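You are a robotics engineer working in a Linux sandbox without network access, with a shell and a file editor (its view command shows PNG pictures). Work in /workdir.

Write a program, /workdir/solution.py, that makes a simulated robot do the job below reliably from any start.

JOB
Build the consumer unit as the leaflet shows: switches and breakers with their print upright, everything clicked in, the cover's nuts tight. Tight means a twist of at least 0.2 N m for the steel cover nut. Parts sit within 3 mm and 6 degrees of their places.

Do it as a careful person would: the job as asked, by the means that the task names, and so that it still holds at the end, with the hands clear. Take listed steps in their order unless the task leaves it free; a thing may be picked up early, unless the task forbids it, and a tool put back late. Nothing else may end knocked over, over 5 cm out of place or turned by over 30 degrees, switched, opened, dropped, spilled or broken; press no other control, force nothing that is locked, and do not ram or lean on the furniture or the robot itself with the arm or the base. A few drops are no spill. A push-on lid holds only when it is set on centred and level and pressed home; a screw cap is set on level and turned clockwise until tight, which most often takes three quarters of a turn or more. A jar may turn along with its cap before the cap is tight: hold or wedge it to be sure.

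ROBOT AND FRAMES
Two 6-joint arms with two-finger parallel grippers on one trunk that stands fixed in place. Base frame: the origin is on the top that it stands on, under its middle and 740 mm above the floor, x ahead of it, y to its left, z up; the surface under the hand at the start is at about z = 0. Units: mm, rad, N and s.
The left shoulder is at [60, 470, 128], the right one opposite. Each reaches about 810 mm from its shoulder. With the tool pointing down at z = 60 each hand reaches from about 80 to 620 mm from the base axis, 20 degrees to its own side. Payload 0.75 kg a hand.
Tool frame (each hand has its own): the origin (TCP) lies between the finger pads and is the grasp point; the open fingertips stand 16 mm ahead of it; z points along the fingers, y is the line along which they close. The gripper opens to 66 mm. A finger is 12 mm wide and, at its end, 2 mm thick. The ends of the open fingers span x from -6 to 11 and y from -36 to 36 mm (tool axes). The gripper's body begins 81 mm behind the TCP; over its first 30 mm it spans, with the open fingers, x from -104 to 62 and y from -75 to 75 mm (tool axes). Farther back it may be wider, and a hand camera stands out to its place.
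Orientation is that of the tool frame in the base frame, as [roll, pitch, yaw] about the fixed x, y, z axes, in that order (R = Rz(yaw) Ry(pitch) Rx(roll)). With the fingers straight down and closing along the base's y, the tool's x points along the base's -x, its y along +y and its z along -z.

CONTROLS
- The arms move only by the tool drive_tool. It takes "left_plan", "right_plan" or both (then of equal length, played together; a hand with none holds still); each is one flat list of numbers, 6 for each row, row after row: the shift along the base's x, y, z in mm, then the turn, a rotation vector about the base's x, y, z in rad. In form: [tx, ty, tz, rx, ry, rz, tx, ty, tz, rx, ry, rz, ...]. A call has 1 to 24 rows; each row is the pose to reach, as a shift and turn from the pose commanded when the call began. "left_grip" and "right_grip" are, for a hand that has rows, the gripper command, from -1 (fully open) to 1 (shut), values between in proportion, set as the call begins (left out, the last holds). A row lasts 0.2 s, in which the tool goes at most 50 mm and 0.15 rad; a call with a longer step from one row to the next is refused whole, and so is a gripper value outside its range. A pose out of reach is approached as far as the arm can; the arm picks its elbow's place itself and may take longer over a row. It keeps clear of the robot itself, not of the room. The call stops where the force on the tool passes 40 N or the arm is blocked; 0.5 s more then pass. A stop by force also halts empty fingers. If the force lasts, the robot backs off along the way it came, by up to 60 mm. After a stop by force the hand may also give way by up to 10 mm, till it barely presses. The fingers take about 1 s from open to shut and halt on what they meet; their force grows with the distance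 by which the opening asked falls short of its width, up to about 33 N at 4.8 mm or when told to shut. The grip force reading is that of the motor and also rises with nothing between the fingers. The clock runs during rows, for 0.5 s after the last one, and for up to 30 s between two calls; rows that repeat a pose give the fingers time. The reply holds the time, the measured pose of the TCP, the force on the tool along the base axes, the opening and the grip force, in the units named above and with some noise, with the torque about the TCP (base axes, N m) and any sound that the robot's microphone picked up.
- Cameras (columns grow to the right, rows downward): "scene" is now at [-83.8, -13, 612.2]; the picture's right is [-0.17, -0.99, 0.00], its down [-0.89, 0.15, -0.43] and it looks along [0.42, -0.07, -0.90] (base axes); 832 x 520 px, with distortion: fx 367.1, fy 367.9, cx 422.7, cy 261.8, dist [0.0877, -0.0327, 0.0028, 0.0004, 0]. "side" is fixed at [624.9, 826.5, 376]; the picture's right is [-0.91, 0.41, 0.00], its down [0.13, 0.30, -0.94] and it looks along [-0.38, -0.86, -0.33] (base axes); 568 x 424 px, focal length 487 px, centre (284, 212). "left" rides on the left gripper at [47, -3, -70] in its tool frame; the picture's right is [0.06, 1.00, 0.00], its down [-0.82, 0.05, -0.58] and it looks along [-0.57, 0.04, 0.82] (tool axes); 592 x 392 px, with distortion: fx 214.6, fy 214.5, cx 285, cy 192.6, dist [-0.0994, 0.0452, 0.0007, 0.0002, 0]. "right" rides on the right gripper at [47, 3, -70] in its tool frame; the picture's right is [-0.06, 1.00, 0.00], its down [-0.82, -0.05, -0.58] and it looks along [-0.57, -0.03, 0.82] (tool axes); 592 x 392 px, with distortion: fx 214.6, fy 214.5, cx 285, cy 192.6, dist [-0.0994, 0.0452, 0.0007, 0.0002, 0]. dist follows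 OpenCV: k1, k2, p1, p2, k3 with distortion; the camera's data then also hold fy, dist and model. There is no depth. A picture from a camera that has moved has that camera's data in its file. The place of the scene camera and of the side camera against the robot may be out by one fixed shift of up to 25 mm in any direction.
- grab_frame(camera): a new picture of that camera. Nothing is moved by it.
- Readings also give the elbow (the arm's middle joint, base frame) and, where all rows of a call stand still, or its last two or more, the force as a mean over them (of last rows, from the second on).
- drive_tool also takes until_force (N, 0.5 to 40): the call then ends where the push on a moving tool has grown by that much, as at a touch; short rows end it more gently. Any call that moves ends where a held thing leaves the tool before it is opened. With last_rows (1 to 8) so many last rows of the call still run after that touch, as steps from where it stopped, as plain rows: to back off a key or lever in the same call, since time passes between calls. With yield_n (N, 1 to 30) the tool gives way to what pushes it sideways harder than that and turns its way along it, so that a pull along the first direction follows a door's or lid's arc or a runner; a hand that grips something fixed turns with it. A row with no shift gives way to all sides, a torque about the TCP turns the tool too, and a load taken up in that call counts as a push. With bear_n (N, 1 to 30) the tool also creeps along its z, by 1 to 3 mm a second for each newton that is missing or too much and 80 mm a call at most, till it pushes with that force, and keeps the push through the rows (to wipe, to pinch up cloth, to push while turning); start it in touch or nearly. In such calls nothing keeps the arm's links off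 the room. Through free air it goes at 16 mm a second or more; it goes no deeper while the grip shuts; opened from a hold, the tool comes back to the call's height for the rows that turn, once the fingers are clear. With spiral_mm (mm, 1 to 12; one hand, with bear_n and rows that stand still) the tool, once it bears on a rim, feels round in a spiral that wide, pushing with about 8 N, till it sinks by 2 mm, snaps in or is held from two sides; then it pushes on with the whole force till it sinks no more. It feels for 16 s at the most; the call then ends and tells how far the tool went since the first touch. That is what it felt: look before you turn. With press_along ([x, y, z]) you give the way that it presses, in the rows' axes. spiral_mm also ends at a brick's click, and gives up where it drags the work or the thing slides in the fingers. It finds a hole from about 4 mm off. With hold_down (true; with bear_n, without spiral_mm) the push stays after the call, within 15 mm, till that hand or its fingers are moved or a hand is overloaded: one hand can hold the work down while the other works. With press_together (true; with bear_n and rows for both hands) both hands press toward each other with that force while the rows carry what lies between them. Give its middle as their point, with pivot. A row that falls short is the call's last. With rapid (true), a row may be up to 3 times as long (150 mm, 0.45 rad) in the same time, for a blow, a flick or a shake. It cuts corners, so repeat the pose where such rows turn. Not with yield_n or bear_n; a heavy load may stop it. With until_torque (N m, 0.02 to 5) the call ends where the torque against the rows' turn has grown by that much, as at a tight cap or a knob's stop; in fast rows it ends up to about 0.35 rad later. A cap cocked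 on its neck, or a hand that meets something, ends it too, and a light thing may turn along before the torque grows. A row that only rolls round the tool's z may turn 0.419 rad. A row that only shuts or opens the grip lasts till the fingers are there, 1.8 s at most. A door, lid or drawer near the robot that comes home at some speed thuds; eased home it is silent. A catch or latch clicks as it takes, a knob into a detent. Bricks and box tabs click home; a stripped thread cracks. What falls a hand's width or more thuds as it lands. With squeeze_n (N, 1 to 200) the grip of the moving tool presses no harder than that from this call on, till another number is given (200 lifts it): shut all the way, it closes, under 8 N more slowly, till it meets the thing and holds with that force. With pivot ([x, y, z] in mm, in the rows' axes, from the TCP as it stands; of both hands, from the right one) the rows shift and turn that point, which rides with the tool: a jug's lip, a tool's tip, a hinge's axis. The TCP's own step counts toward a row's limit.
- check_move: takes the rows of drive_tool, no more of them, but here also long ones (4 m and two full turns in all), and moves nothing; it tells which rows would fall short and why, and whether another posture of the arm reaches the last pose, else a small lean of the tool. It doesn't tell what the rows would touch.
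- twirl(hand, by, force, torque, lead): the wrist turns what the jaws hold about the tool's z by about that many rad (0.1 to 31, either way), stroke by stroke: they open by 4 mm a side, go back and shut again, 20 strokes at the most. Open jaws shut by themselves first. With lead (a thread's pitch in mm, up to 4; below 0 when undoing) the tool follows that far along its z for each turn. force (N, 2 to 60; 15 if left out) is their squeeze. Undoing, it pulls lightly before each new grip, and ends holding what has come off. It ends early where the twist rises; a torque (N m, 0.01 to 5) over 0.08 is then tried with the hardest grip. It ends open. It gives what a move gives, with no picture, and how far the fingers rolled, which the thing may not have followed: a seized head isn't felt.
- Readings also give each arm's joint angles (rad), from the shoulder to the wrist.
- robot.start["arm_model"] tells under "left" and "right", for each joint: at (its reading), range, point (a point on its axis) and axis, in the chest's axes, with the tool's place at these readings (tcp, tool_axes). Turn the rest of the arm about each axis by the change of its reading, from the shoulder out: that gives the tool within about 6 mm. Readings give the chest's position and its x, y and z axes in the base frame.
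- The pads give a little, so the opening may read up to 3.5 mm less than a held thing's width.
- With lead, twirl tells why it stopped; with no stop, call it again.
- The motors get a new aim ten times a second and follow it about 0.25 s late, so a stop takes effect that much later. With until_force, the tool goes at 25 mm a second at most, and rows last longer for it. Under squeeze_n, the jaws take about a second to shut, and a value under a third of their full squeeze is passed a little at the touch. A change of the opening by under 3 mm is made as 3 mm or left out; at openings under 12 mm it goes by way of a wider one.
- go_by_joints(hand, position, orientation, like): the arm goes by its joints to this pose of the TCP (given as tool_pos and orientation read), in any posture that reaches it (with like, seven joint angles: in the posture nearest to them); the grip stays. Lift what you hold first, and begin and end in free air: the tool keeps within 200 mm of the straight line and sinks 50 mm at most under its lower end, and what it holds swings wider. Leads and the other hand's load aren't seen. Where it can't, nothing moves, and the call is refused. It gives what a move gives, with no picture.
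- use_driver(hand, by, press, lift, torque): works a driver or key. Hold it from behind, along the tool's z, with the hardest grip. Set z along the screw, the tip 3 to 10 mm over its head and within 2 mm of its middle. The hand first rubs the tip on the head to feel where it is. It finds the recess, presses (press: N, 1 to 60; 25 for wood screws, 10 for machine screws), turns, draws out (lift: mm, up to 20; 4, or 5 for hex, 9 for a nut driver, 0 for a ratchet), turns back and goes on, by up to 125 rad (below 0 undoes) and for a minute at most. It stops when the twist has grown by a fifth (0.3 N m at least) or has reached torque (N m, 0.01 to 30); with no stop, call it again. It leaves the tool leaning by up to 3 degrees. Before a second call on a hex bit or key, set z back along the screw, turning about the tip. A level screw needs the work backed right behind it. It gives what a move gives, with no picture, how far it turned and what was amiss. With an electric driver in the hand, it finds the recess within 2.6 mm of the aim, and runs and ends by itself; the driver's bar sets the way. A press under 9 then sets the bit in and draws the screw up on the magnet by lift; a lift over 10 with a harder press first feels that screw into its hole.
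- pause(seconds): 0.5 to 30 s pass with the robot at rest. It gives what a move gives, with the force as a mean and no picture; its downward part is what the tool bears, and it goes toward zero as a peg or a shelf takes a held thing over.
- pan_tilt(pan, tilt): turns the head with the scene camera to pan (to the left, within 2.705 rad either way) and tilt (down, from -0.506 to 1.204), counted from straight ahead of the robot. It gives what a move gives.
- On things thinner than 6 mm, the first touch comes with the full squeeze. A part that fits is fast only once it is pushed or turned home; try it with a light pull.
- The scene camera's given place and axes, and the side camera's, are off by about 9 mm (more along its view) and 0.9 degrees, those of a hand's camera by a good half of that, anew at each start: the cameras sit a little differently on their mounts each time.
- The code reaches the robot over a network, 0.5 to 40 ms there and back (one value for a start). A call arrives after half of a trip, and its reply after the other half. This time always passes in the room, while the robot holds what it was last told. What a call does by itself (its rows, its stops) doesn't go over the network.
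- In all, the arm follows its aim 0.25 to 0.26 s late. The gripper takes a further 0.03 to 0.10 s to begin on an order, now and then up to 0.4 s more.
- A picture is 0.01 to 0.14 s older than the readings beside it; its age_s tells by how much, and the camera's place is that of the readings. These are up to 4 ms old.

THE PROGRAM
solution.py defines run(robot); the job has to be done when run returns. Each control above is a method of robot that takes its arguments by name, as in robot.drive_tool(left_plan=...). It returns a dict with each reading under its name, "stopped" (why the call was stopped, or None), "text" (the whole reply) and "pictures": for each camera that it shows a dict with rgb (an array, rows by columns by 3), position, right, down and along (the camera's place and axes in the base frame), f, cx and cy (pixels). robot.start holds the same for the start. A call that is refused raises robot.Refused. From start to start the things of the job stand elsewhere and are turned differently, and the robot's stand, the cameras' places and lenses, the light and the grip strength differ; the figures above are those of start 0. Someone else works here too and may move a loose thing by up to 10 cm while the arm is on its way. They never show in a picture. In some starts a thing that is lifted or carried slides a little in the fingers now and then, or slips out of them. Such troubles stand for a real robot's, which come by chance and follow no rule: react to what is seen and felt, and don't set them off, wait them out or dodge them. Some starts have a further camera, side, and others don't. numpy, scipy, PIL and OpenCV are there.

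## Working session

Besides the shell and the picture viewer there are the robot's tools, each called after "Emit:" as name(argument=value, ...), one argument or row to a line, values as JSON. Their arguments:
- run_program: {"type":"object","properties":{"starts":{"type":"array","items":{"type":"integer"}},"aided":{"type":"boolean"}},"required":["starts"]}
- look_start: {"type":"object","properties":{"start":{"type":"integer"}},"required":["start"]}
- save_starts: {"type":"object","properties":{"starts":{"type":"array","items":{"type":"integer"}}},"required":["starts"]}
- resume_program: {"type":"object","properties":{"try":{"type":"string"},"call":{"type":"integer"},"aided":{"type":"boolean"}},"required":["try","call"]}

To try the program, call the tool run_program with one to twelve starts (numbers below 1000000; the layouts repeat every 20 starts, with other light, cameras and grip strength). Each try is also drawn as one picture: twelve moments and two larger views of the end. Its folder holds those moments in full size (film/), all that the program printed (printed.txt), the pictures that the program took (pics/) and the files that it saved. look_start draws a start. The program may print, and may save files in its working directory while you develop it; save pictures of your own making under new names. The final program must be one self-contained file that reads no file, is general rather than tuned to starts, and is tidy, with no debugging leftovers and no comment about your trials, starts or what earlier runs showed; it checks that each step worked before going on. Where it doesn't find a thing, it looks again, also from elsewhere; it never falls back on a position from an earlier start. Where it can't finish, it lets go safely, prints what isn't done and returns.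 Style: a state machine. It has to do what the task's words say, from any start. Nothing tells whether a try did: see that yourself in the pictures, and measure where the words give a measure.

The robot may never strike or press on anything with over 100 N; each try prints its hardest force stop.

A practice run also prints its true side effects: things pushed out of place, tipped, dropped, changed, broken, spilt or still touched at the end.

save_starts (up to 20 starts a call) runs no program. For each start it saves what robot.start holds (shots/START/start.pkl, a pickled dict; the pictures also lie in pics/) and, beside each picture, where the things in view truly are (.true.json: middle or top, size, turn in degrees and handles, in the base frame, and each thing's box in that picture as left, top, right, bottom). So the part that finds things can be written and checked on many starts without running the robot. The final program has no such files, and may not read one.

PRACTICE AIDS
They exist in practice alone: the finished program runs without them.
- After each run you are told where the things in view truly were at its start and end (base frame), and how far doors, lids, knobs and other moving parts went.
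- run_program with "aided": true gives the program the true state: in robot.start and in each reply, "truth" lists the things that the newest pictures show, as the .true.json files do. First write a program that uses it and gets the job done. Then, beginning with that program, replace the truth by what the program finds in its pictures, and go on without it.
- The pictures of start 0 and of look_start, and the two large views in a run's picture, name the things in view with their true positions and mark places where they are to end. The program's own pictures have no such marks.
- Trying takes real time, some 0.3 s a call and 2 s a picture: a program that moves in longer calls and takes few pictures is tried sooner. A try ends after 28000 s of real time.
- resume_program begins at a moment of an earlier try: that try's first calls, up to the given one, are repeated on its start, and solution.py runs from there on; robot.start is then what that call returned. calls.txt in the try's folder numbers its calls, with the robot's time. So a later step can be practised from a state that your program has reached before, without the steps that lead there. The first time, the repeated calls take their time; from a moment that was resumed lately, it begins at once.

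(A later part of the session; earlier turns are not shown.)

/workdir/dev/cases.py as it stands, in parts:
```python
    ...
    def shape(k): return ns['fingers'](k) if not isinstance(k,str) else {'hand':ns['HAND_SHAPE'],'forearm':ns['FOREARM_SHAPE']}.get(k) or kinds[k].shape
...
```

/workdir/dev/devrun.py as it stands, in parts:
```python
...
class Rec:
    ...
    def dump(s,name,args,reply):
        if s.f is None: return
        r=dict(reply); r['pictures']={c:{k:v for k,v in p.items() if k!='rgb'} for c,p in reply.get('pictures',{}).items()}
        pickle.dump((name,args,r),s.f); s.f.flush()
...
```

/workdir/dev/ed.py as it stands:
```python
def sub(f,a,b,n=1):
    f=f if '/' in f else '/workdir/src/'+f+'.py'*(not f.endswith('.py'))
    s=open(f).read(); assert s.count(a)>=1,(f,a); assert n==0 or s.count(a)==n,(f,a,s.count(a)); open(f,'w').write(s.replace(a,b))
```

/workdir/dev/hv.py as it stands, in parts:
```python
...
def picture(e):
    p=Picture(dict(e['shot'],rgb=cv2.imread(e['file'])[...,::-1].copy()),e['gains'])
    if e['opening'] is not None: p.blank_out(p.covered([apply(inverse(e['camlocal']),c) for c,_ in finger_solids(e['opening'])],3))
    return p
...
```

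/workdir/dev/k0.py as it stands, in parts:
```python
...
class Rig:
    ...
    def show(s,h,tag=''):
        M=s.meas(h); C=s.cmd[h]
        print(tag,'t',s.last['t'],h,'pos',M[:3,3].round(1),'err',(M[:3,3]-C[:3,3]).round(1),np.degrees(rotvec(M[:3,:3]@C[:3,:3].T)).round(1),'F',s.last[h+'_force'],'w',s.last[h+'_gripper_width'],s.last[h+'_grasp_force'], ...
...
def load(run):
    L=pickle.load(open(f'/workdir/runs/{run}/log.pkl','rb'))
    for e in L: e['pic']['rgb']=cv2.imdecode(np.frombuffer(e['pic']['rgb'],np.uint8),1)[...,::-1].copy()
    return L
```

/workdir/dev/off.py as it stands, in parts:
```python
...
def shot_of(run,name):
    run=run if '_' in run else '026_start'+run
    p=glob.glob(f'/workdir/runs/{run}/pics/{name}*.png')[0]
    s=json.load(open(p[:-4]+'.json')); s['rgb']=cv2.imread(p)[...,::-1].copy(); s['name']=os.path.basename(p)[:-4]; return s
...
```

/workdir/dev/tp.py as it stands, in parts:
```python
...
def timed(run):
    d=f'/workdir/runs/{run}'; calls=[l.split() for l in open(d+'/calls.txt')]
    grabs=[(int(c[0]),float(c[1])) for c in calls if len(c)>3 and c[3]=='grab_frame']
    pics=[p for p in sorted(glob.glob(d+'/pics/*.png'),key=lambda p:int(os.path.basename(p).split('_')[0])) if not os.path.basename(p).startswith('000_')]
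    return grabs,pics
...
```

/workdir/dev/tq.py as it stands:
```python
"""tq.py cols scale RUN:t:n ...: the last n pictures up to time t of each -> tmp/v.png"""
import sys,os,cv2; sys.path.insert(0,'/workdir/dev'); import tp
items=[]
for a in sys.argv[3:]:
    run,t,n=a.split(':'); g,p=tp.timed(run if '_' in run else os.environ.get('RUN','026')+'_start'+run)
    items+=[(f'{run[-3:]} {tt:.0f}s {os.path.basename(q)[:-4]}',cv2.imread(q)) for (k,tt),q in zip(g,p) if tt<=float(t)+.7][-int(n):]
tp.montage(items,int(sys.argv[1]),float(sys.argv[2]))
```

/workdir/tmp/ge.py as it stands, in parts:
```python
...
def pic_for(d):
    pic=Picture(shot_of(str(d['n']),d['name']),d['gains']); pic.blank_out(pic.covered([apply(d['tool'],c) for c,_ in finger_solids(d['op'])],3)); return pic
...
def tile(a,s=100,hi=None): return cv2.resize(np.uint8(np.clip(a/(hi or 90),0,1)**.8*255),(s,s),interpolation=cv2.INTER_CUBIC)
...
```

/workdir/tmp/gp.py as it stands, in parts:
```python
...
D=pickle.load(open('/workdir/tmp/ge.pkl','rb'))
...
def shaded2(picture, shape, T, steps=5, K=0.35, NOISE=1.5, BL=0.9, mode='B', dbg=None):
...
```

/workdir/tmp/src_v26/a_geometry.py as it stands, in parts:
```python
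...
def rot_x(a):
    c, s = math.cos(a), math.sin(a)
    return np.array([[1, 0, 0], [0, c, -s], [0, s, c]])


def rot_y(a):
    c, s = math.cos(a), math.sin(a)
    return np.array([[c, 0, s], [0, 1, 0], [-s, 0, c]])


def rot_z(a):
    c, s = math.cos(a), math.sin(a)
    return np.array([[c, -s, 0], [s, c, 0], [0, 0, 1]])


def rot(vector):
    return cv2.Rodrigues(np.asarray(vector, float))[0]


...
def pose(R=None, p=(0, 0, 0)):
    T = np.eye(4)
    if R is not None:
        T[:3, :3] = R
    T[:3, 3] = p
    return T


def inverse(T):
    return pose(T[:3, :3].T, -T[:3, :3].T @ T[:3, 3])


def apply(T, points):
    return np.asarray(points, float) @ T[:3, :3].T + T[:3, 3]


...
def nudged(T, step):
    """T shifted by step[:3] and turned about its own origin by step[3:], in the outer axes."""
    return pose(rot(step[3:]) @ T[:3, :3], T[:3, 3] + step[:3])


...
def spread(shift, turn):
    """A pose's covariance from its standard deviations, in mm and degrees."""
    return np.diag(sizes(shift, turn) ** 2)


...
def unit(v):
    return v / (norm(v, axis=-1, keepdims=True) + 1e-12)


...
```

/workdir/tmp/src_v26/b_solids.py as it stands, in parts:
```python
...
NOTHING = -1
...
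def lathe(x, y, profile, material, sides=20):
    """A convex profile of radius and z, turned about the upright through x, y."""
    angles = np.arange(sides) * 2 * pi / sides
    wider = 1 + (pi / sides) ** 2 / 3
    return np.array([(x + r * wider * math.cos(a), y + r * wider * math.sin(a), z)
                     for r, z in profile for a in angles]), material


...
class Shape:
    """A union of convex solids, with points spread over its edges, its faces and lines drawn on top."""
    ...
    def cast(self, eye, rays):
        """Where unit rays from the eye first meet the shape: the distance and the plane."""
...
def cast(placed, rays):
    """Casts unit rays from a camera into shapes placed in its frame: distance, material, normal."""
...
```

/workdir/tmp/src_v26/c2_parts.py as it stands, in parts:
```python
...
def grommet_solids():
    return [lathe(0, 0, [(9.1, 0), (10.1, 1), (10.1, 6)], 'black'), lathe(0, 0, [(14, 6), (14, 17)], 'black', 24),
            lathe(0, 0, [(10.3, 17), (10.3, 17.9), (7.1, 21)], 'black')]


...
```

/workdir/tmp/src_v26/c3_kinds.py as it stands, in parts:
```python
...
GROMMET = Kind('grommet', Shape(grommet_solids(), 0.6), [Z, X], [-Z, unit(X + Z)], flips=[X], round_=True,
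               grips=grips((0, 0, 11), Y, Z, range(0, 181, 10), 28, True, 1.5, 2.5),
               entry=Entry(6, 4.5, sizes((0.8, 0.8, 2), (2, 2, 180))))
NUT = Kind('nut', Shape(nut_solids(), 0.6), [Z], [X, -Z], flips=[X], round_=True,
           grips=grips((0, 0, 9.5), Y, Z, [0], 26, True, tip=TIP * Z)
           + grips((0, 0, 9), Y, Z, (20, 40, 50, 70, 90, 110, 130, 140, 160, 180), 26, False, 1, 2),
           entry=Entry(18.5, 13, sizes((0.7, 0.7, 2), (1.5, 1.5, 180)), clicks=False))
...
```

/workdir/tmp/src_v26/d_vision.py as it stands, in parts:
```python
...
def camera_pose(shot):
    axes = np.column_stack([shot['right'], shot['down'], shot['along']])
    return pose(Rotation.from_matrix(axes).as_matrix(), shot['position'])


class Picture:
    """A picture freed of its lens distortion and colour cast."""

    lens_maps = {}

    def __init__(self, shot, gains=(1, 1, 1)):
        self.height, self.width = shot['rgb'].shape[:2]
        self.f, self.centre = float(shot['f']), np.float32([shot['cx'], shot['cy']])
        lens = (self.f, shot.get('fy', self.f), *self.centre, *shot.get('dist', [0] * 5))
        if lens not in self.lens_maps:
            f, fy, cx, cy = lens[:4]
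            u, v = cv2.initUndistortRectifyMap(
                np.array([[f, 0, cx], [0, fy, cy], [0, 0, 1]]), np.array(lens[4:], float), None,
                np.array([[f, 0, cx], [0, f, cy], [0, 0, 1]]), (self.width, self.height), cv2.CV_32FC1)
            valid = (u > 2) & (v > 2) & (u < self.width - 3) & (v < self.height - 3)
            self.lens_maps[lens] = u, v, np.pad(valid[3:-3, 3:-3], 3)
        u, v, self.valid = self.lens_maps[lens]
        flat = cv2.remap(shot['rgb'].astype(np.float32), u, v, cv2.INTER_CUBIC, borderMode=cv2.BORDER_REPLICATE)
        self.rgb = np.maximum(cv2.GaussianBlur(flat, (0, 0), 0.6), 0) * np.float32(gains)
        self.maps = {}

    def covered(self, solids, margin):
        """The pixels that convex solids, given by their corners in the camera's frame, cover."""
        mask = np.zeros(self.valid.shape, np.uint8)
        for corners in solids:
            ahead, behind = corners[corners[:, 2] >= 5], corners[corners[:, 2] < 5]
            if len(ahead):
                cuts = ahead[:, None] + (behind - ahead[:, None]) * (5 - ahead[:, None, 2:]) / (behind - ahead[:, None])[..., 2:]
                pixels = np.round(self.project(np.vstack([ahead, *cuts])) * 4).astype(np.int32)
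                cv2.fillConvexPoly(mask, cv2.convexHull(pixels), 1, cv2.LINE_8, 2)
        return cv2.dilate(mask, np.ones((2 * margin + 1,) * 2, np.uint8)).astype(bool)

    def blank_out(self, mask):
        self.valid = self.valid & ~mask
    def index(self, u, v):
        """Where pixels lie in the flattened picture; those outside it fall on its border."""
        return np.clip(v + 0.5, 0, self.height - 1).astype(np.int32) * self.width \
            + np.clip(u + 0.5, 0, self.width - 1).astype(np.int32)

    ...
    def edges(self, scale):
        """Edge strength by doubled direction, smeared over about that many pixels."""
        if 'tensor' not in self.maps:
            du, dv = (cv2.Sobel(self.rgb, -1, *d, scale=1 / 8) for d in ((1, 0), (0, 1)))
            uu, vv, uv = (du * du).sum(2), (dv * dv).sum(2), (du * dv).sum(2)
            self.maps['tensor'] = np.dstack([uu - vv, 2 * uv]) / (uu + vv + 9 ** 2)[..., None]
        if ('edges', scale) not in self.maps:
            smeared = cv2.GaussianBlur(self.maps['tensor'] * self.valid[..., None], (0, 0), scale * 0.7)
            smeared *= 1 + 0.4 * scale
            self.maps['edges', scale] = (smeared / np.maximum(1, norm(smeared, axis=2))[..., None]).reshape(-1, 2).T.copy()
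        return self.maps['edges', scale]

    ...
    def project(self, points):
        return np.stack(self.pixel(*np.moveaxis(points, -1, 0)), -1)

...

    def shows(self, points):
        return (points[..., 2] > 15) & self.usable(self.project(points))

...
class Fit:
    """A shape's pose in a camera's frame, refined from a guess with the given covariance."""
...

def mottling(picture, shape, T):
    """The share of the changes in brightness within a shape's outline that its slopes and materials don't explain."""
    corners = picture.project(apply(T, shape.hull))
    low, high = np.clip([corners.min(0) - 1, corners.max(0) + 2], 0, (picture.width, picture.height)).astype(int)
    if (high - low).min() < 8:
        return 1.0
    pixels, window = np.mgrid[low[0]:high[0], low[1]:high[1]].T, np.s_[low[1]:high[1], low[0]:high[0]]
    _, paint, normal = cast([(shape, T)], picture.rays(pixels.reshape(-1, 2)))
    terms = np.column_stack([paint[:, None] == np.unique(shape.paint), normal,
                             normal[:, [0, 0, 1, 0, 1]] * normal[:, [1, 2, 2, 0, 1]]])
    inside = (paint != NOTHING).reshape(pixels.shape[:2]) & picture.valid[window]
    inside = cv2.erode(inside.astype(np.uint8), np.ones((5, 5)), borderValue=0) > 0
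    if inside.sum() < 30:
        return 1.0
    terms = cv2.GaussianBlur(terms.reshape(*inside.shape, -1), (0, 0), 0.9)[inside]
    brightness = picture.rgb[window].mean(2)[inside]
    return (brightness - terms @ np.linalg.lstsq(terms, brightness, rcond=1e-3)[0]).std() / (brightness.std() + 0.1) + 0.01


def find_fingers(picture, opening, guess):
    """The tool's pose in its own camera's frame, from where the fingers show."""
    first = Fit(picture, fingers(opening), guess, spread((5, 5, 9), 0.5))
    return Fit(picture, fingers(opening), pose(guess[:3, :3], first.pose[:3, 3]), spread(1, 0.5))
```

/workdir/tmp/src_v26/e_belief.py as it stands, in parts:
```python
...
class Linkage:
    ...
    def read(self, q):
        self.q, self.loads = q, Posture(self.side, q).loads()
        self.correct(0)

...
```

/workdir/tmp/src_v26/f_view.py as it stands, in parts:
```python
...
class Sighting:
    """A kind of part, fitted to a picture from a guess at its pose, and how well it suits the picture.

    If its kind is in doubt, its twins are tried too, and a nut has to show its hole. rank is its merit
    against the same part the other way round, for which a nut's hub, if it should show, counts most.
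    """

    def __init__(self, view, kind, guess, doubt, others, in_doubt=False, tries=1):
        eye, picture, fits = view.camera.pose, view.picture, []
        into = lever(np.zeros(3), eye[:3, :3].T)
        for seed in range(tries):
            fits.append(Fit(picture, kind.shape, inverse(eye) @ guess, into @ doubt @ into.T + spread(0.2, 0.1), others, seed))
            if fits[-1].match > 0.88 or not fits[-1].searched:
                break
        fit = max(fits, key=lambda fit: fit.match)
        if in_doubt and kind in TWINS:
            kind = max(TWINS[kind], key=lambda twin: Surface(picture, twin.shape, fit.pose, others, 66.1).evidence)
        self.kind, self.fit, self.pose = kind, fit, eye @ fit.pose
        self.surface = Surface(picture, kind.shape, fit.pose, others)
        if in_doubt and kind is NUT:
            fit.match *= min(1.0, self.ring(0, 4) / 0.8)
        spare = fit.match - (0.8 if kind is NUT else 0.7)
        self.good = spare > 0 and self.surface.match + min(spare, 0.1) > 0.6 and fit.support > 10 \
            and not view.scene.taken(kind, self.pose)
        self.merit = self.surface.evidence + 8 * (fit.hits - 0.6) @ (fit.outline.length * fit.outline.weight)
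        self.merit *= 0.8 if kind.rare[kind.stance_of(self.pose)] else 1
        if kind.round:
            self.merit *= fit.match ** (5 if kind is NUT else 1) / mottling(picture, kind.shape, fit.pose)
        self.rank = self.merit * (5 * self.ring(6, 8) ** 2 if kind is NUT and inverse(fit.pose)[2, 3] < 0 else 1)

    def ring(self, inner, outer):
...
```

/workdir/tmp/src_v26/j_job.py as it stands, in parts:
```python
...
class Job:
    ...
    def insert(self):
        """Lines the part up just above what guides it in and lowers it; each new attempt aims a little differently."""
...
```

View /workdir/tmp/v.png

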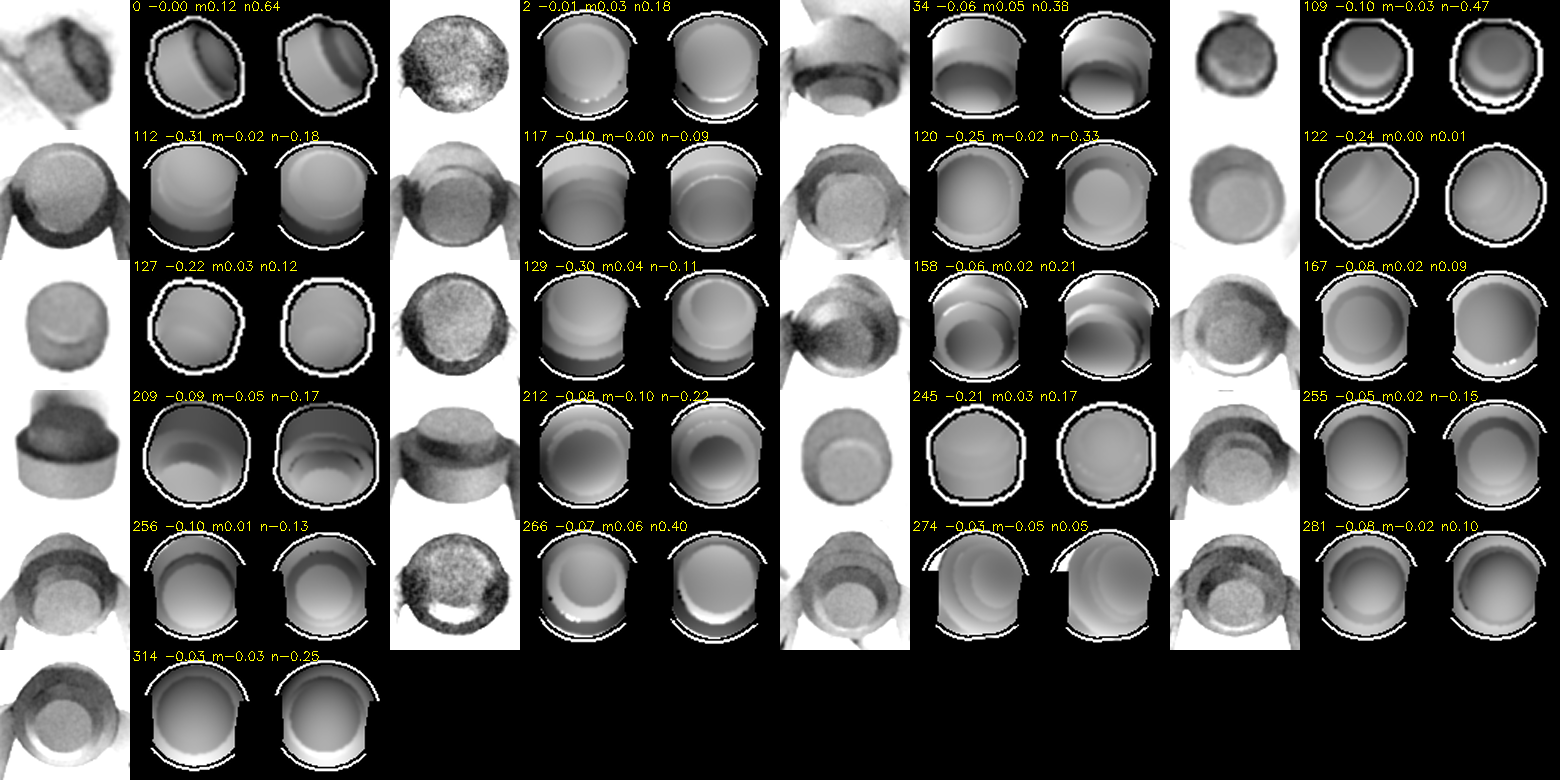

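```bash
cd /workdir; cat > tmp/gm.py <<'E'
exec(open('/workdir/tmp/gp.py').read())
import time
CH=Shape([lathe(0,0,[(8.5,0),(10,1.5),(10,6)],'black'),lathe(0,0,[(14,6),(14,16.4),(13.4,17)],'black',24),lathe(0,0,[(10.1,17),(10.1,18),(7.1,21)],'black')],.6)
half=int(sys.argv[1]); R={}; t0=time.time()
def about(T,Rm): 
    m=apply(T,CH.middle); Q=Rm@T[:3,:3]; return pose(Q,m-Q@CH.middle)
for d in D[half::2]:
    if d['i'] in SKIP or (d['i'] not in SP and d['i']%4>1): continue
    pic=pic_for(d); t=d['true']; T0=d['poses'][t]; ray=unit(apply(T0,CH.middle))
    starts=[about(T0,Rm) for Rm in [np.eye(3),rot(ray*pi),rot_x(.35),rot_x(-.35),rot_y(.35),rot_y(-.35),rot_x(.7),rot_x(-.7)]]
    best=[]
    for flip in (np.eye(4),GROMMET.flips[0]):
        rs=sorted((shaded2(pic,CH,T@flip,4,mode='C') for T in starts),key=lambda r:r[1])[:2]
        best.append(min((shaded2(pic,CH,r[0],4,mode='C') for r in rs),key=lambda r:r[1]))
    for k in (0,1): best[k]=min(best[k],shaded2(pic,CH,best[1-k][0]@GROMMET.flips[0],6,mode='C'),key=lambda r:r[1])
    R[d['i']]={'C':np.log(best[1][1]/best[0][1]),'T':[b[0] for b in best],'c':[b[1] for b in best]}
print(time.time()-t0,len(R)); pickle.dump(R,open(f'/workdir/tmp/gm{half}.pkl','wb'))
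E
export OMP_NUM_THREADS=1 OPENBLAS_NUM_THREADS=1; python3 tmp/gm.py 0 & python3 tmp/gm.py 1; wait; python3 - <<'E'
import pickle,numpy as np
R={**pickle.load(open('/workdir/tmp/gm0.pkl','rb')),**pickle.load(open('/workdir/tmp/gm1.pkl','rb'))}
SP=set(range(108,131))|set(range(207,264))
for nm,sel in (('spig',lambda i:i in SP),('cone',lambda i:i not in SP)):
    v=np.array([r['C'] for i,r in R.items() if sel(i)]); print(nm,len(v),(v<0).sum(),np.percentile(v,[0,5,25,50,75]).round(2),[(i,round(float(r['C']),2)) for i,r in sorted(R.items()) if sel(i) and r['C']<0.05])
E
```

```text
113.69705152511597 103
120.78958654403687 103
spig 79 11 [-0.15 -0.09  0.09  0.34  0.47] [(111, -0.02), (112, 0.04), (113, -0.15), (117, 0.04), (120, -0.07), (122, -0.07), (123, -0.09), (124, 0.03), (125, 0.02), (127, -0.12), (209, -0.09), (211, -0.02), (212, -0.04), (239, -0.09), (249, 0.05), (258, -0.06)]
cone 127 1 [-0.02  0.06  0.26  0.4   0.53] [(8, 0.04), (49, 0.05), (96, 0.05), (188, -0.02)]
```

```bash
cd /workdir; cat > tmp/gv.py <<'E'
exec(open('/workdir/tmp/gp.py').read())
R={**pickle.load(open('/workdir/tmp/gm0.pkl','rb')),**pickle.load(open('/workdir/tmp/gm1.pkl','rb'))}
CH=Shape([lathe(0,0,[(8.5,0),(10,1.5),(10,6)],'black'),lathe(0,0,[(14,6),(14,16.4),(13.4,17)],'black',24),lathe(0,0,[(10.1,17),(10.1,18),(7.1,21)],'black')],.6)
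tiles=[]
for i in sorted(R):
    if R[i]['C']<0.0 or i in (207,214,236):
        d=D[i]; pic=pic_for(d); dbg=[]
        for T in R[i]['T']: shaded2(pic,CH,T,0,mode='C',dbg=dbg)
        hi=np.percentile(dbg[0][1][dbg[0][1]>0],70)*1.7
        res=[np.where(m>0,(s-m)*hi/24+hi/2,0) for s,m in dbg]
        im=cv2.cvtColor(np.hstack([tile(a,105,hi) for a in (dbg[0][0],dbg[0][1],res[0],dbg[1][1],res[1])]),cv2.COLOR_GRAY2BGR)
        cv2.putText(im,f"{i} {R[i]['c'][0]:.2f} {R[i]['c'][1]:.2f}",(107,10),0,.42,(0,255,255),1); tiles.append(im)
tiles+=[tiles[0]*0]*(-len(tiles)%3)
cv2.imwrite('/workdir/tmp/v.png',np.vstack([np.hstack(tiles[i:i+3]) for i in range(0,len(tiles),3)]))
E
export OMP_NUM_THREADS=1 OPENBLAS_NUM_THREADS=1; python3 tmp/gv.py
```

```text
(no output)
```

View /workdir/tmp/v.png

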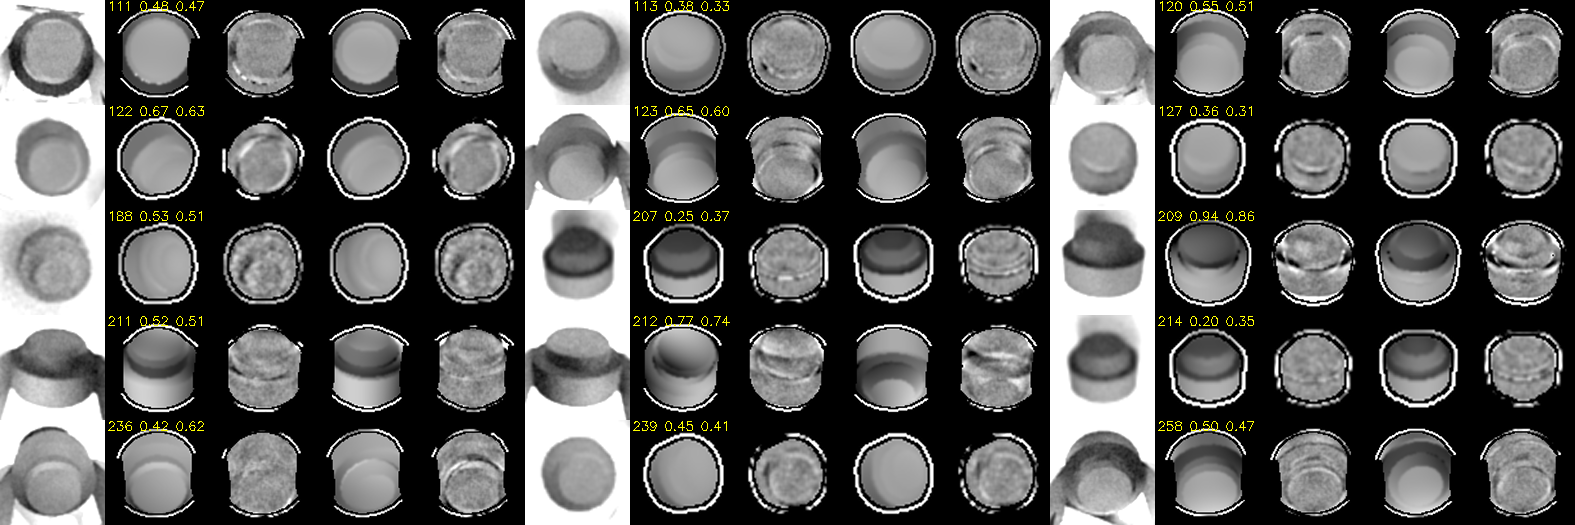

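```bash
cd /workdir; cat > tmp/ph2.py <<'E'
def misfit(picture, shape, T, STEPS_=8, DAMP=3, OVER=1.3, K=0.35, NOISE=1.5, BL=0.9, LOG=False):
    corners = picture.project(apply(T, shape.hull))
    low, high = np.clip([corners.min(0) - 7, corners.max(0) + 8], 0, (picture.width, picture.height)).astype(int)
    window, rays = np.s_[low[1]:high[1], low[0]:high[0]], picture.rays(np.mgrid[low[0]:high[0], low[1]:high[1]].T)
    seen, valid = picture.rgb[window].mean(2), picture.valid[window]
    noise, least = np.hypot(NOISE, K * norm(np.gradient(seen), axis=0)), np.inf
    rings = np.unique(shape.planes[:, 2:].round(2), axis=0, return_inverse=True)[1]
    for _ in range(STEPS_):
        depth, plane = (a.reshape(seen.shape) for a in shape.cast(inverse(T)[:3, 3], rays.reshape(-1, 3) @ T[:3, :3]))
        inside = np.isfinite(depth)
        x, y, _ = np.moveaxis(apply(inverse(T), rays * np.minimum(depth, 1e3)[..., None]), 2, 0) / shape.radius
        ring = np.moveaxis(np.eye(rings.max() + 1)[rings[plane]], 2, 0)
        terms = blurred(np.dstack([inside, *ring, *ring * x, *ring * y, x * x, x * y, y * y]) * inside[..., None], BL)
        around = valid & ~grown(inside, 2)
        behind = blurred(seen * around, 1.5) / (blurred(around, 1.5) + 1e-9) * (1 - terms[..., 0])
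        use = valid & grown(inside, 1) & ((terms[..., 0] > 0.99) | (blurred(around, 1.5) > 0.02))
        weight = 1 / noise[use]
        for _ in range(2):
            rows = terms[use] * weight[:, None]
            model = behind + terms @ np.linalg.solve(rows.T @ rows + 1e-4 * np.eye(rows.shape[1]), rows.T @ ((seen - behind)[use] * weight))
            cost = 1 + ((seen - model) / noise)[use] ** 2 / 2
            weight = 1 / noise[use] / np.sqrt(cost)
        least = min(least, np.log(cost).mean())
        points = (rays * np.minimum(cv2.erode(depth, np.ones((3, 3))), 1e3)[..., None])[use]
        dv, du = np.array(np.gradient(model))[:, use] * picture.f / points[:, 2] * weight
        by_shift = np.column_stack([du, dv, -(du * points[:, 0] + dv * points[:, 1]) / points[:, 2]])
        slopes = np.hstack([by_shift, np.cross(points - T[:3, 3], by_shift)])
        T = nudged(T, OVER * np.linalg.solve(slopes.T @ slopes + DAMP * np.linalg.inv(spread(1.5, 4)), slopes.T @ ((model - seen)[use] * weight)))
    return least, T
def blurred(image, width): return cv2.GaussianBlur(np.float32(image), (0, 0), width)
def grown(mask, margin): return cv2.dilate(np.uint8(mask), np.ones((2 * margin + 1,) * 2)) > 0
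E
cat > tmp/gi.py <<'E'
# realistic starting poses: the stance (or the grip) is known
exec(open('/workdir/tmp/gp.py').read()); exec(open('/workdir/tmp/ph2.py').read())
CH=Shape([lathe(0,0,[(8.5,0),(10,1.5),(10,6)],'black'),lathe(0,0,[(14,6),(14,16.4),(13.4,17)],'black',24),lathe(0,0,[(10.1,17),(10.1,18),(7.1,21)],'black')],.6)
half=int(sys.argv[1]); R={}
for d in D[half::2]:
    if d['i'] in SKIP or (d['i'] not in SP and d['i']%4>1): continue
    pic=pic_for(d); T0=d['poses'][d['true']]; mid=apply(T0,CH.middle); eye=camera_pose(shot_of(str(d['n']),d['name']))
    if d['op']<30: Rs=[d['tool'][:3,:3]@rot_y(radians(a)) for a in range(0,360,15)]
    else: Rs=[eye[:3,:3].T,eye[:3,:3].T@rot_x(pi)]+[eye[:3,:3].T@rot_z(a*pi/12)@rot_y(pi/2) for a in range(24)]
    Rs=[Q for Q in Rs if -unit(mid)@Q[:,2]>-.1]
    c=[]
    for Q in Rs:
        for flip in (np.eye(4),GROMMET.flips[0]):
            f=Fit(pic,CH,pose(Q,mid-Q@CH.middle)@flip,spread(2.5,1.5))
            if f.match>.6: c.append((misfit(pic,CH,f.pose,3)[0],f.pose@flip))
    if not c: continue
    T=min(c,key=lambda x:x[0])[1]; R[d['i']]=T@GROMMET.flips[0] if d['i'] in SP else T
pickle.dump(R,open(f'/workdir/tmp/gi{half}.pkl','wb'))
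E
cat > tmp/gj.py <<'E'
exec(open('/workdir/tmp/gp.py').read()); exec(open('/workdir/tmp/ph2.py').read())
import time
CH=Shape([lathe(0,0,[(8.5,0),(10,1.5),(10,6)],'black'),lathe(0,0,[(14,6),(14,16.4),(13.4,17)],'black',24),lathe(0,0,[(10.1,17),(10.1,18),(7.1,21)],'black')],.6)
R={**pickle.load(open('/workdir/tmp/gi0.pkl','rb')),**pickle.load(open('/workdir/tmp/gi1.pkl','rb'))}
rng=np.random.default_rng(0); cases=[]
for i,T in sorted(R.items()):
    pic=pic_for(D[i]); pic.maps={}; m=apply(T,CH.middle); Q=rot(rng.normal(size=3)*.05)@T[:3,:3]
    G=pose(Q,m+rng.normal(size=3)*.7-Q@CH.middle); cases.append((i,pic,[Fit(pic,CH,G@fl,spread(1.5,3)).pose for fl in (np.eye(4),GROMMET.flips[0])])); pic.maps={}
for kw in eval(sys.argv[1]):
    t0=time.time(); v={}
    for i,pic,Ts in cases:
        r=[misfit(pic,CH,T,**kw) for T in Ts]; k=int(r[1][0]<r[0][0]); c=[x[0] for x in r]
        c[1-k]=min(c[1-k],misfit(pic,CH,r[k][1]@GROMMET.flips[0],**kw)[0]); v[i]=np.log(c[1]/c[0])
    print(kw,round((time.time()-t0)/len(cases),2),end=' ')
    for nm,sel in (('spig',lambda i:i in SP),('cone',lambda i:i not in SP)):
        a=np.array([x for i,x in v.items() if sel(i)]); print(nm,len(a),(a<0).sum(),np.percentile(a,[0,5,25,50]).round(2),end=' ')
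    print([i for i,x in v.items() if x<0],flush=True)
E
export OMP_NUM_THREADS=1 OPENBLAS_NUM_THREADS=1; python3 tmp/gi.py 0 & python3 tmp/gi.py 1; wait; python3 tmp/gj.py "[{},dict(DAMP=1,OVER=1.6),dict(K=.6)]" & python3 tmp/gj.py "[dict(NOISE=1),dict(BL=.75),dict(STEPS_=5)]"; wait
```

```text
{} 0.27 spig 79 1 [-0.11  0.07  0.22  0.34] cone 127 0 [0.   0.08 0.23 0.39] [109]
{'NOISE': 1} 0.29 spig 79 2 [-0.07  0.06  0.17  0.3 ] cone 127 2 [-0.02  0.07  0.21  0.35] [49, 109, 226, 304]
{'DAMP': 1, 'OVER': 1.6} 0.26 spig 79 1 [-0.08  0.07  0.22  0.33] cone 127 0 [0.01 0.07 0.22 0.38] [109]
{'BL': 0.75} 0.27 spig 79 2 [-0.07  0.08  0.18  0.31] cone 127 0 [0.02 0.08 0.23 0.38] [109, 226]
{'STEPS_': 5} 0.17 spig 79 1 [-0.14  0.09  0.22  0.35] cone 127 0 [0.   0.09 0.24 0.4 ] [109]
{'K': 0.6} 0.26 spig 79 2 [-0.12  0.03  0.19  0.33] cone 127 2 [-0.02  0.07  0.24  0.39] [49, 109, 226, 304]
```

```bash
cd /workdir; cat dev/ed.py; python3 - <<'E'
import sys; sys.path.insert(0,'dev'); from ed import sub
sub('src/c2_parts.py','''    return [lathe(0, 0, [(9.1, 0), (10.1, 1), (10.1, 6)], 'black'), lathe(0, 0, [(14, 6), (14, 17)], 'black', 24),
            lathe(0, 0, [(10.3, 17), (10.3, 17.9), (7.1, 21)], 'black')]''','''    return [lathe(0, 0, [(8.5, 0), (10, 1.5), (10, 6)], 'black'), lathe(0, 0, [(14, 6), (14, 16.4), (13.4, 17)], 'black', 24),
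            lathe(0, 0, [(10.1, 17), (10.1, 18), (7.1, 21)], 'black')]''')
sub('src/d_vision.py','''class Picture:
''','''def blurred(image, width):
    return cv2.GaussianBlur(np.float32(image), (0, 0), width)


def grown(mask, margin):
    return cv2.dilate(np.uint8(mask), np.ones((2 * margin + 1,) * 2, np.uint8)).astype(bool)


class Picture:
''')
sub('src/d_vision.py','''np.maximum(cv2.GaussianBlur(flat, (0, 0), 0.6), 0)''','''np.maximum(blurred(flat, 0.6), 0)''')
sub('src/d_vision.py','''        return cv2.dilate(mask, np.ones((2 * margin + 1,) * 2, np.uint8)).astype(bool)

    def blank_out''','''        return grown(mask, margin)

    def blank_out''')
sub('src/d_vision.py','''            smeared = cv2.GaussianBlur(self.maps['tensor'] * self.valid[..., None], (0, 0), scale * 0.7)
            smeared *= 1 + 0.4 * scale
''','''            smeared = blurred(self.maps['tensor'] * self.valid[..., None], scale * 0.7) * (1 + 0.4 * scale)
''')
sub('src/d_vision.py','''    def shows(self, points):''','''    def window(self, points, margin):
        """The brightness, the usable pixels and the rays in the box round some points."""
        corners = self.project(points)
        low, high = np.clip([corners.min(0) - margin, corners.max(0) + margin + 1], 0, (self.width, self.height)).astype(int)
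        within = np.s_[low[1]:high[1], low[0]:high[0]]
        return self.rgb[within].mean(2), self.valid[within], self.rays(np.mgrid[low[0]:high[0], low[1]:high[1]].T)

    def shows(self, points):''')
s=open('src/d_vision.py').read(); a=s.index('def mottling'); b=s.index('def find_fingers')
s=s[:a]+'''def mottling(picture, shape, T):
    """The share of the changes in brightness within a shape's outline that its slopes and materials don't explain."""
    seen, valid, rays = picture.window(apply(T, shape.hull), 1)
    if min(seen.shape) < 8:
        return 1.0
    _, paint, normal = cast([(shape, T)], rays.reshape(-1, 3))
    terms = np.column_stack([paint[:, None] == np.unique(shape.paint), normal,
                             normal[:, [0, 0, 1, 0, 1]] * normal[:, [1, 2, 2, 0, 1]]])
    inside = cv2.erode(np.uint8((paint != NOTHING).reshape(seen.shape) & valid), np.ones((5, 5)), borderValue=0) > 0
    if inside.sum() < 30:
        return 1.0
    terms, seen = blurred(terms.reshape(*seen.shape, -1), 0.9)[inside], seen[inside]
    return (seen - terms @ np.linalg.lstsq(terms, seen, rcond=1e-3)[0]).std() / (seen.std() + 0.1) + 0.01


def misfit(picture, shape, T):
    """How badly a turned shape, with each of its rings shaded smoothly, explains a picture at the best pose near T."""
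    seen, valid, rays = picture.window(apply(T, shape.hull), 7)
    if valid.sum() < 400:
        return np.inf
    noise, least = np.hypot(1.5, 0.35 * norm(np.gradient(seen), axis=0)), np.inf
    rings = np.unique(shape.planes[:, 2:].round(2), axis=0, return_inverse=True)[1].ravel()
    for _ in range(6):
        depth, plane = (a.reshape(seen.shape) for a in shape.cast(inverse(T)[:3, 3], rays.reshape(-1, 3) @ T[:3, :3]))
        inside, depth = np.isfinite(depth), np.minimum(depth, 2000)
        x, y, _ = np.moveaxis(apply(inverse(T), rays * depth[..., None]), 2, 0) / shape.radius
        ring = rings[plane] == np.unique(rings)[:, None, None]
        terms = blurred(np.dstack([inside, *ring, *ring * x, *ring * y, x * x, x * y, y * y]) * inside[..., None], 0.9)
        around = valid & ~grown(inside, 2)
        behind = blurred(seen * around, 1.5) / (blurred(around, 1.5) + 1e-9) * (1 - terms[..., 0])
        use = valid & grown(inside, 1) & ((terms[..., 0] > 0.99) | (blurred(around, 1.5) > 0.02))
        if use.sum() < 100:
            break
        weight = 1 / noise[use]
        for _ in range(2):
            rows, wanted = terms[use] * weight[:, None], (seen - behind)[use] * weight
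            model = behind + terms @ np.linalg.solve(rows.T @ rows + 1e-4 * np.eye(rows.shape[1]), rows.T @ wanted)
            cost = 1 + ((seen - model) / noise)[use] ** 2 / 2
            weight = 1 / noise[use] / np.sqrt(cost)
        least = min(least, np.log(cost).mean())
        points = (rays * cv2.erode(depth, np.ones((3, 3)))[..., None])[use]
        dv, du = np.array(np.gradient(model))[:, use] * picture.f / points[:, 2] * weight
        by_shift = np.column_stack([du, dv, -(du * points[:, 0] + dv * points[:, 1]) / points[:, 2]])
        slopes = np.hstack([by_shift, np.cross(points - T[:3, 3], by_shift)])
        T = nudged(T, 1.3 * np.linalg.solve(slopes.T @ slopes + np.linalg.inv(spread(0.9, 2.3)),
                                            slopes.T @ ((model - seen)[use] * weight)))
    return least


'''+s[b:]
open('src/d_vision.py','w').write(s)
sub('src/f_view.py','''    If its kind is in doubt, its twins are tried too, and a nut has to show its hole. rank is its merit
    against the same part the other way round, for which a nut's hub, if it should show, counts most.
''','''    If its kind is in doubt, its twins are tried too, and a nut has to show its hole.
''')
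sub('src/f_view.py','''        self.kind, self.fit, self.pose = kind, fit, eye @ fit.pose
''','''        self.picture, self.kind, self.fit, self.pose = picture, kind, fit, eye @ fit.pose
''')
sub('src/f_view.py','''        self.rank = self.merit * (5 * self.ring(6, 8) ** 2 if kind is NUT and inverse(fit.pose)[2, 3] < 0 else 1)
''','''
    @functools.cached_property
    def rank(self):
        """Its merit against the same part the other way round: a grommet's shading tells, and a nut's hub if it should show."""
        if self.kind is GROMMET:
            return (misfit(self.picture, self.kind.shape, self.fit.pose) + 1e-3) ** -2
        return self.merit * (5 * self.ring(6, 8) ** 2 if self.kind is NUT and inverse(self.fit.pose)[2, 3] < 0 else 1)
''')
E
cat > tmp/gk.py <<'E'
exec(open('/workdir/tmp/gp.py').read())
import time,types
R={**pickle.load(open('/workdir/tmp/gi0.pkl','rb')),**pickle.load(open('/workdir/tmp/gi1.pkl','rb'))}
rng=np.random.default_rng(1); v={}; t0=time.time(); notgood=[]
for i,T in sorted(R.items())[int(sys.argv[1])::2]:
    pic=pic_for(D[i]); m=apply(T,GROMMET.shape.middle); Q=rot(rng.normal(size=3)*.05)@T[:3,:3]
    G=pose(Q,m+rng.normal(size=3)*.7-Q@GROMMET.shape.middle)
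    view=types.SimpleNamespace(camera=types.SimpleNamespace(pose=np.eye(4)),picture=pic,scene=types.SimpleNamespace(taken=lambda *a:False))
    for start in (0,1):
        a=Sighting(view,GROMMET,G@[np.eye(4),GROMMET.flips[0]][start],spread(2,3),[],True,3); b=Sighting(view,GROMMET,a.pose@GROMMET.flips[0],spread(2.5,3),[],True,2)
        t,w=(a,b) if start==0 else (b,a); v[i,start]=np.log(t.rank/w.rank)/2
        if not t.good: notgood.append((i,start,round(t.fit.match,2),round(w.fit.match,2)))
for nm,sel in (('spig',lambda i:i in SP),('cone',lambda i:i not in SP)):
    a=np.array([x for i,x in v.items() if sel(i[0])]); print(nm,len(a),(a<0).sum(),np.percentile(a,[0,5,25,50]).round(2),end=' ')
print([i for i,x in v.items() if x<0],notgood,time.time()-t0)
E
export OMP_NUM_THREADS=1 OPENBLAS_NUM_THREADS=1; python3 tmp/gk.py 0 & python3 tmp/gk.py 1; wait
```

```text
def sub(f,a,b,n=1):
    f=f if '/' in f else '/workdir/src/'+f+'.py'*(not f.endswith('.py'))
    s=open(f).read(); assert s.count(a)>=1,(f,a); assert n==0 or s.count(a)==n,(f,a,s.count(a)); open(f,'w').write(s.replace(a,b))
spig 78 3 [-0.04  0.08  0.17  0.35] cone 128 4 [-0.32  0.05  0.24  0.41] [(49, 1), (109, 0), (109, 1), (237, 1), (272, 0), (292, 0), (304, 0)] [(12, 0, np.float64(0.69), np.float64(0.69)), (12, 1, np.float64(0.69), np.float64(0.71))] 53.677207946777344
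spig 80 1 [-0.02  0.11  0.25  0.36] cone 126 0 [0.07 0.1  0.23 0.38] [(226, 0)] [(68, 0, np.float64(0.69), np.float64(0.67))] 56.3108491897583
```

```bash
cd /workdir; python3 - <<'E'
import sys; sys.path.insert(0,'dev'); import tp,os
for n,a,b in ((200,1090,1160),(203,1130,1200)):
    g,p=tp.timed(f'026_start{n}'); print(n,[(round(t),os.path.basename(q)[:-4]) for (k,t),q in zip(g,p) if a<t<b])
E
python3 dev/tq.py 4 0.67 200:1150:12 203:1190:12
```

```text
200 [(1091, '797_right'), (1094, '800_right'), (1096, '802_right'), (1101, '806_right'), (1106, '808_right'), (1108, '810_right'), (1112, '812_right'), (1117, '815_scene'), (1119, '817_right'), (1122, '819_right'), (1132, '823_scene'), (1137, '825_right'), (1142, '827_right'), (1154, '836_right')]
203 [(1133, '808_right'), (1134, '810_right'), (1140, '815_right'), (1148, '818_right'), (1152, '820_right'), (1157, '823_scene'), (1158, '825_right'), (1162, '827_right'), (1172, '831_scene'), (1176, '833_right'), (1180, '835_right'), (1192, '845_right'), (1198, '850_right'), (1200, '851_scene')]
```

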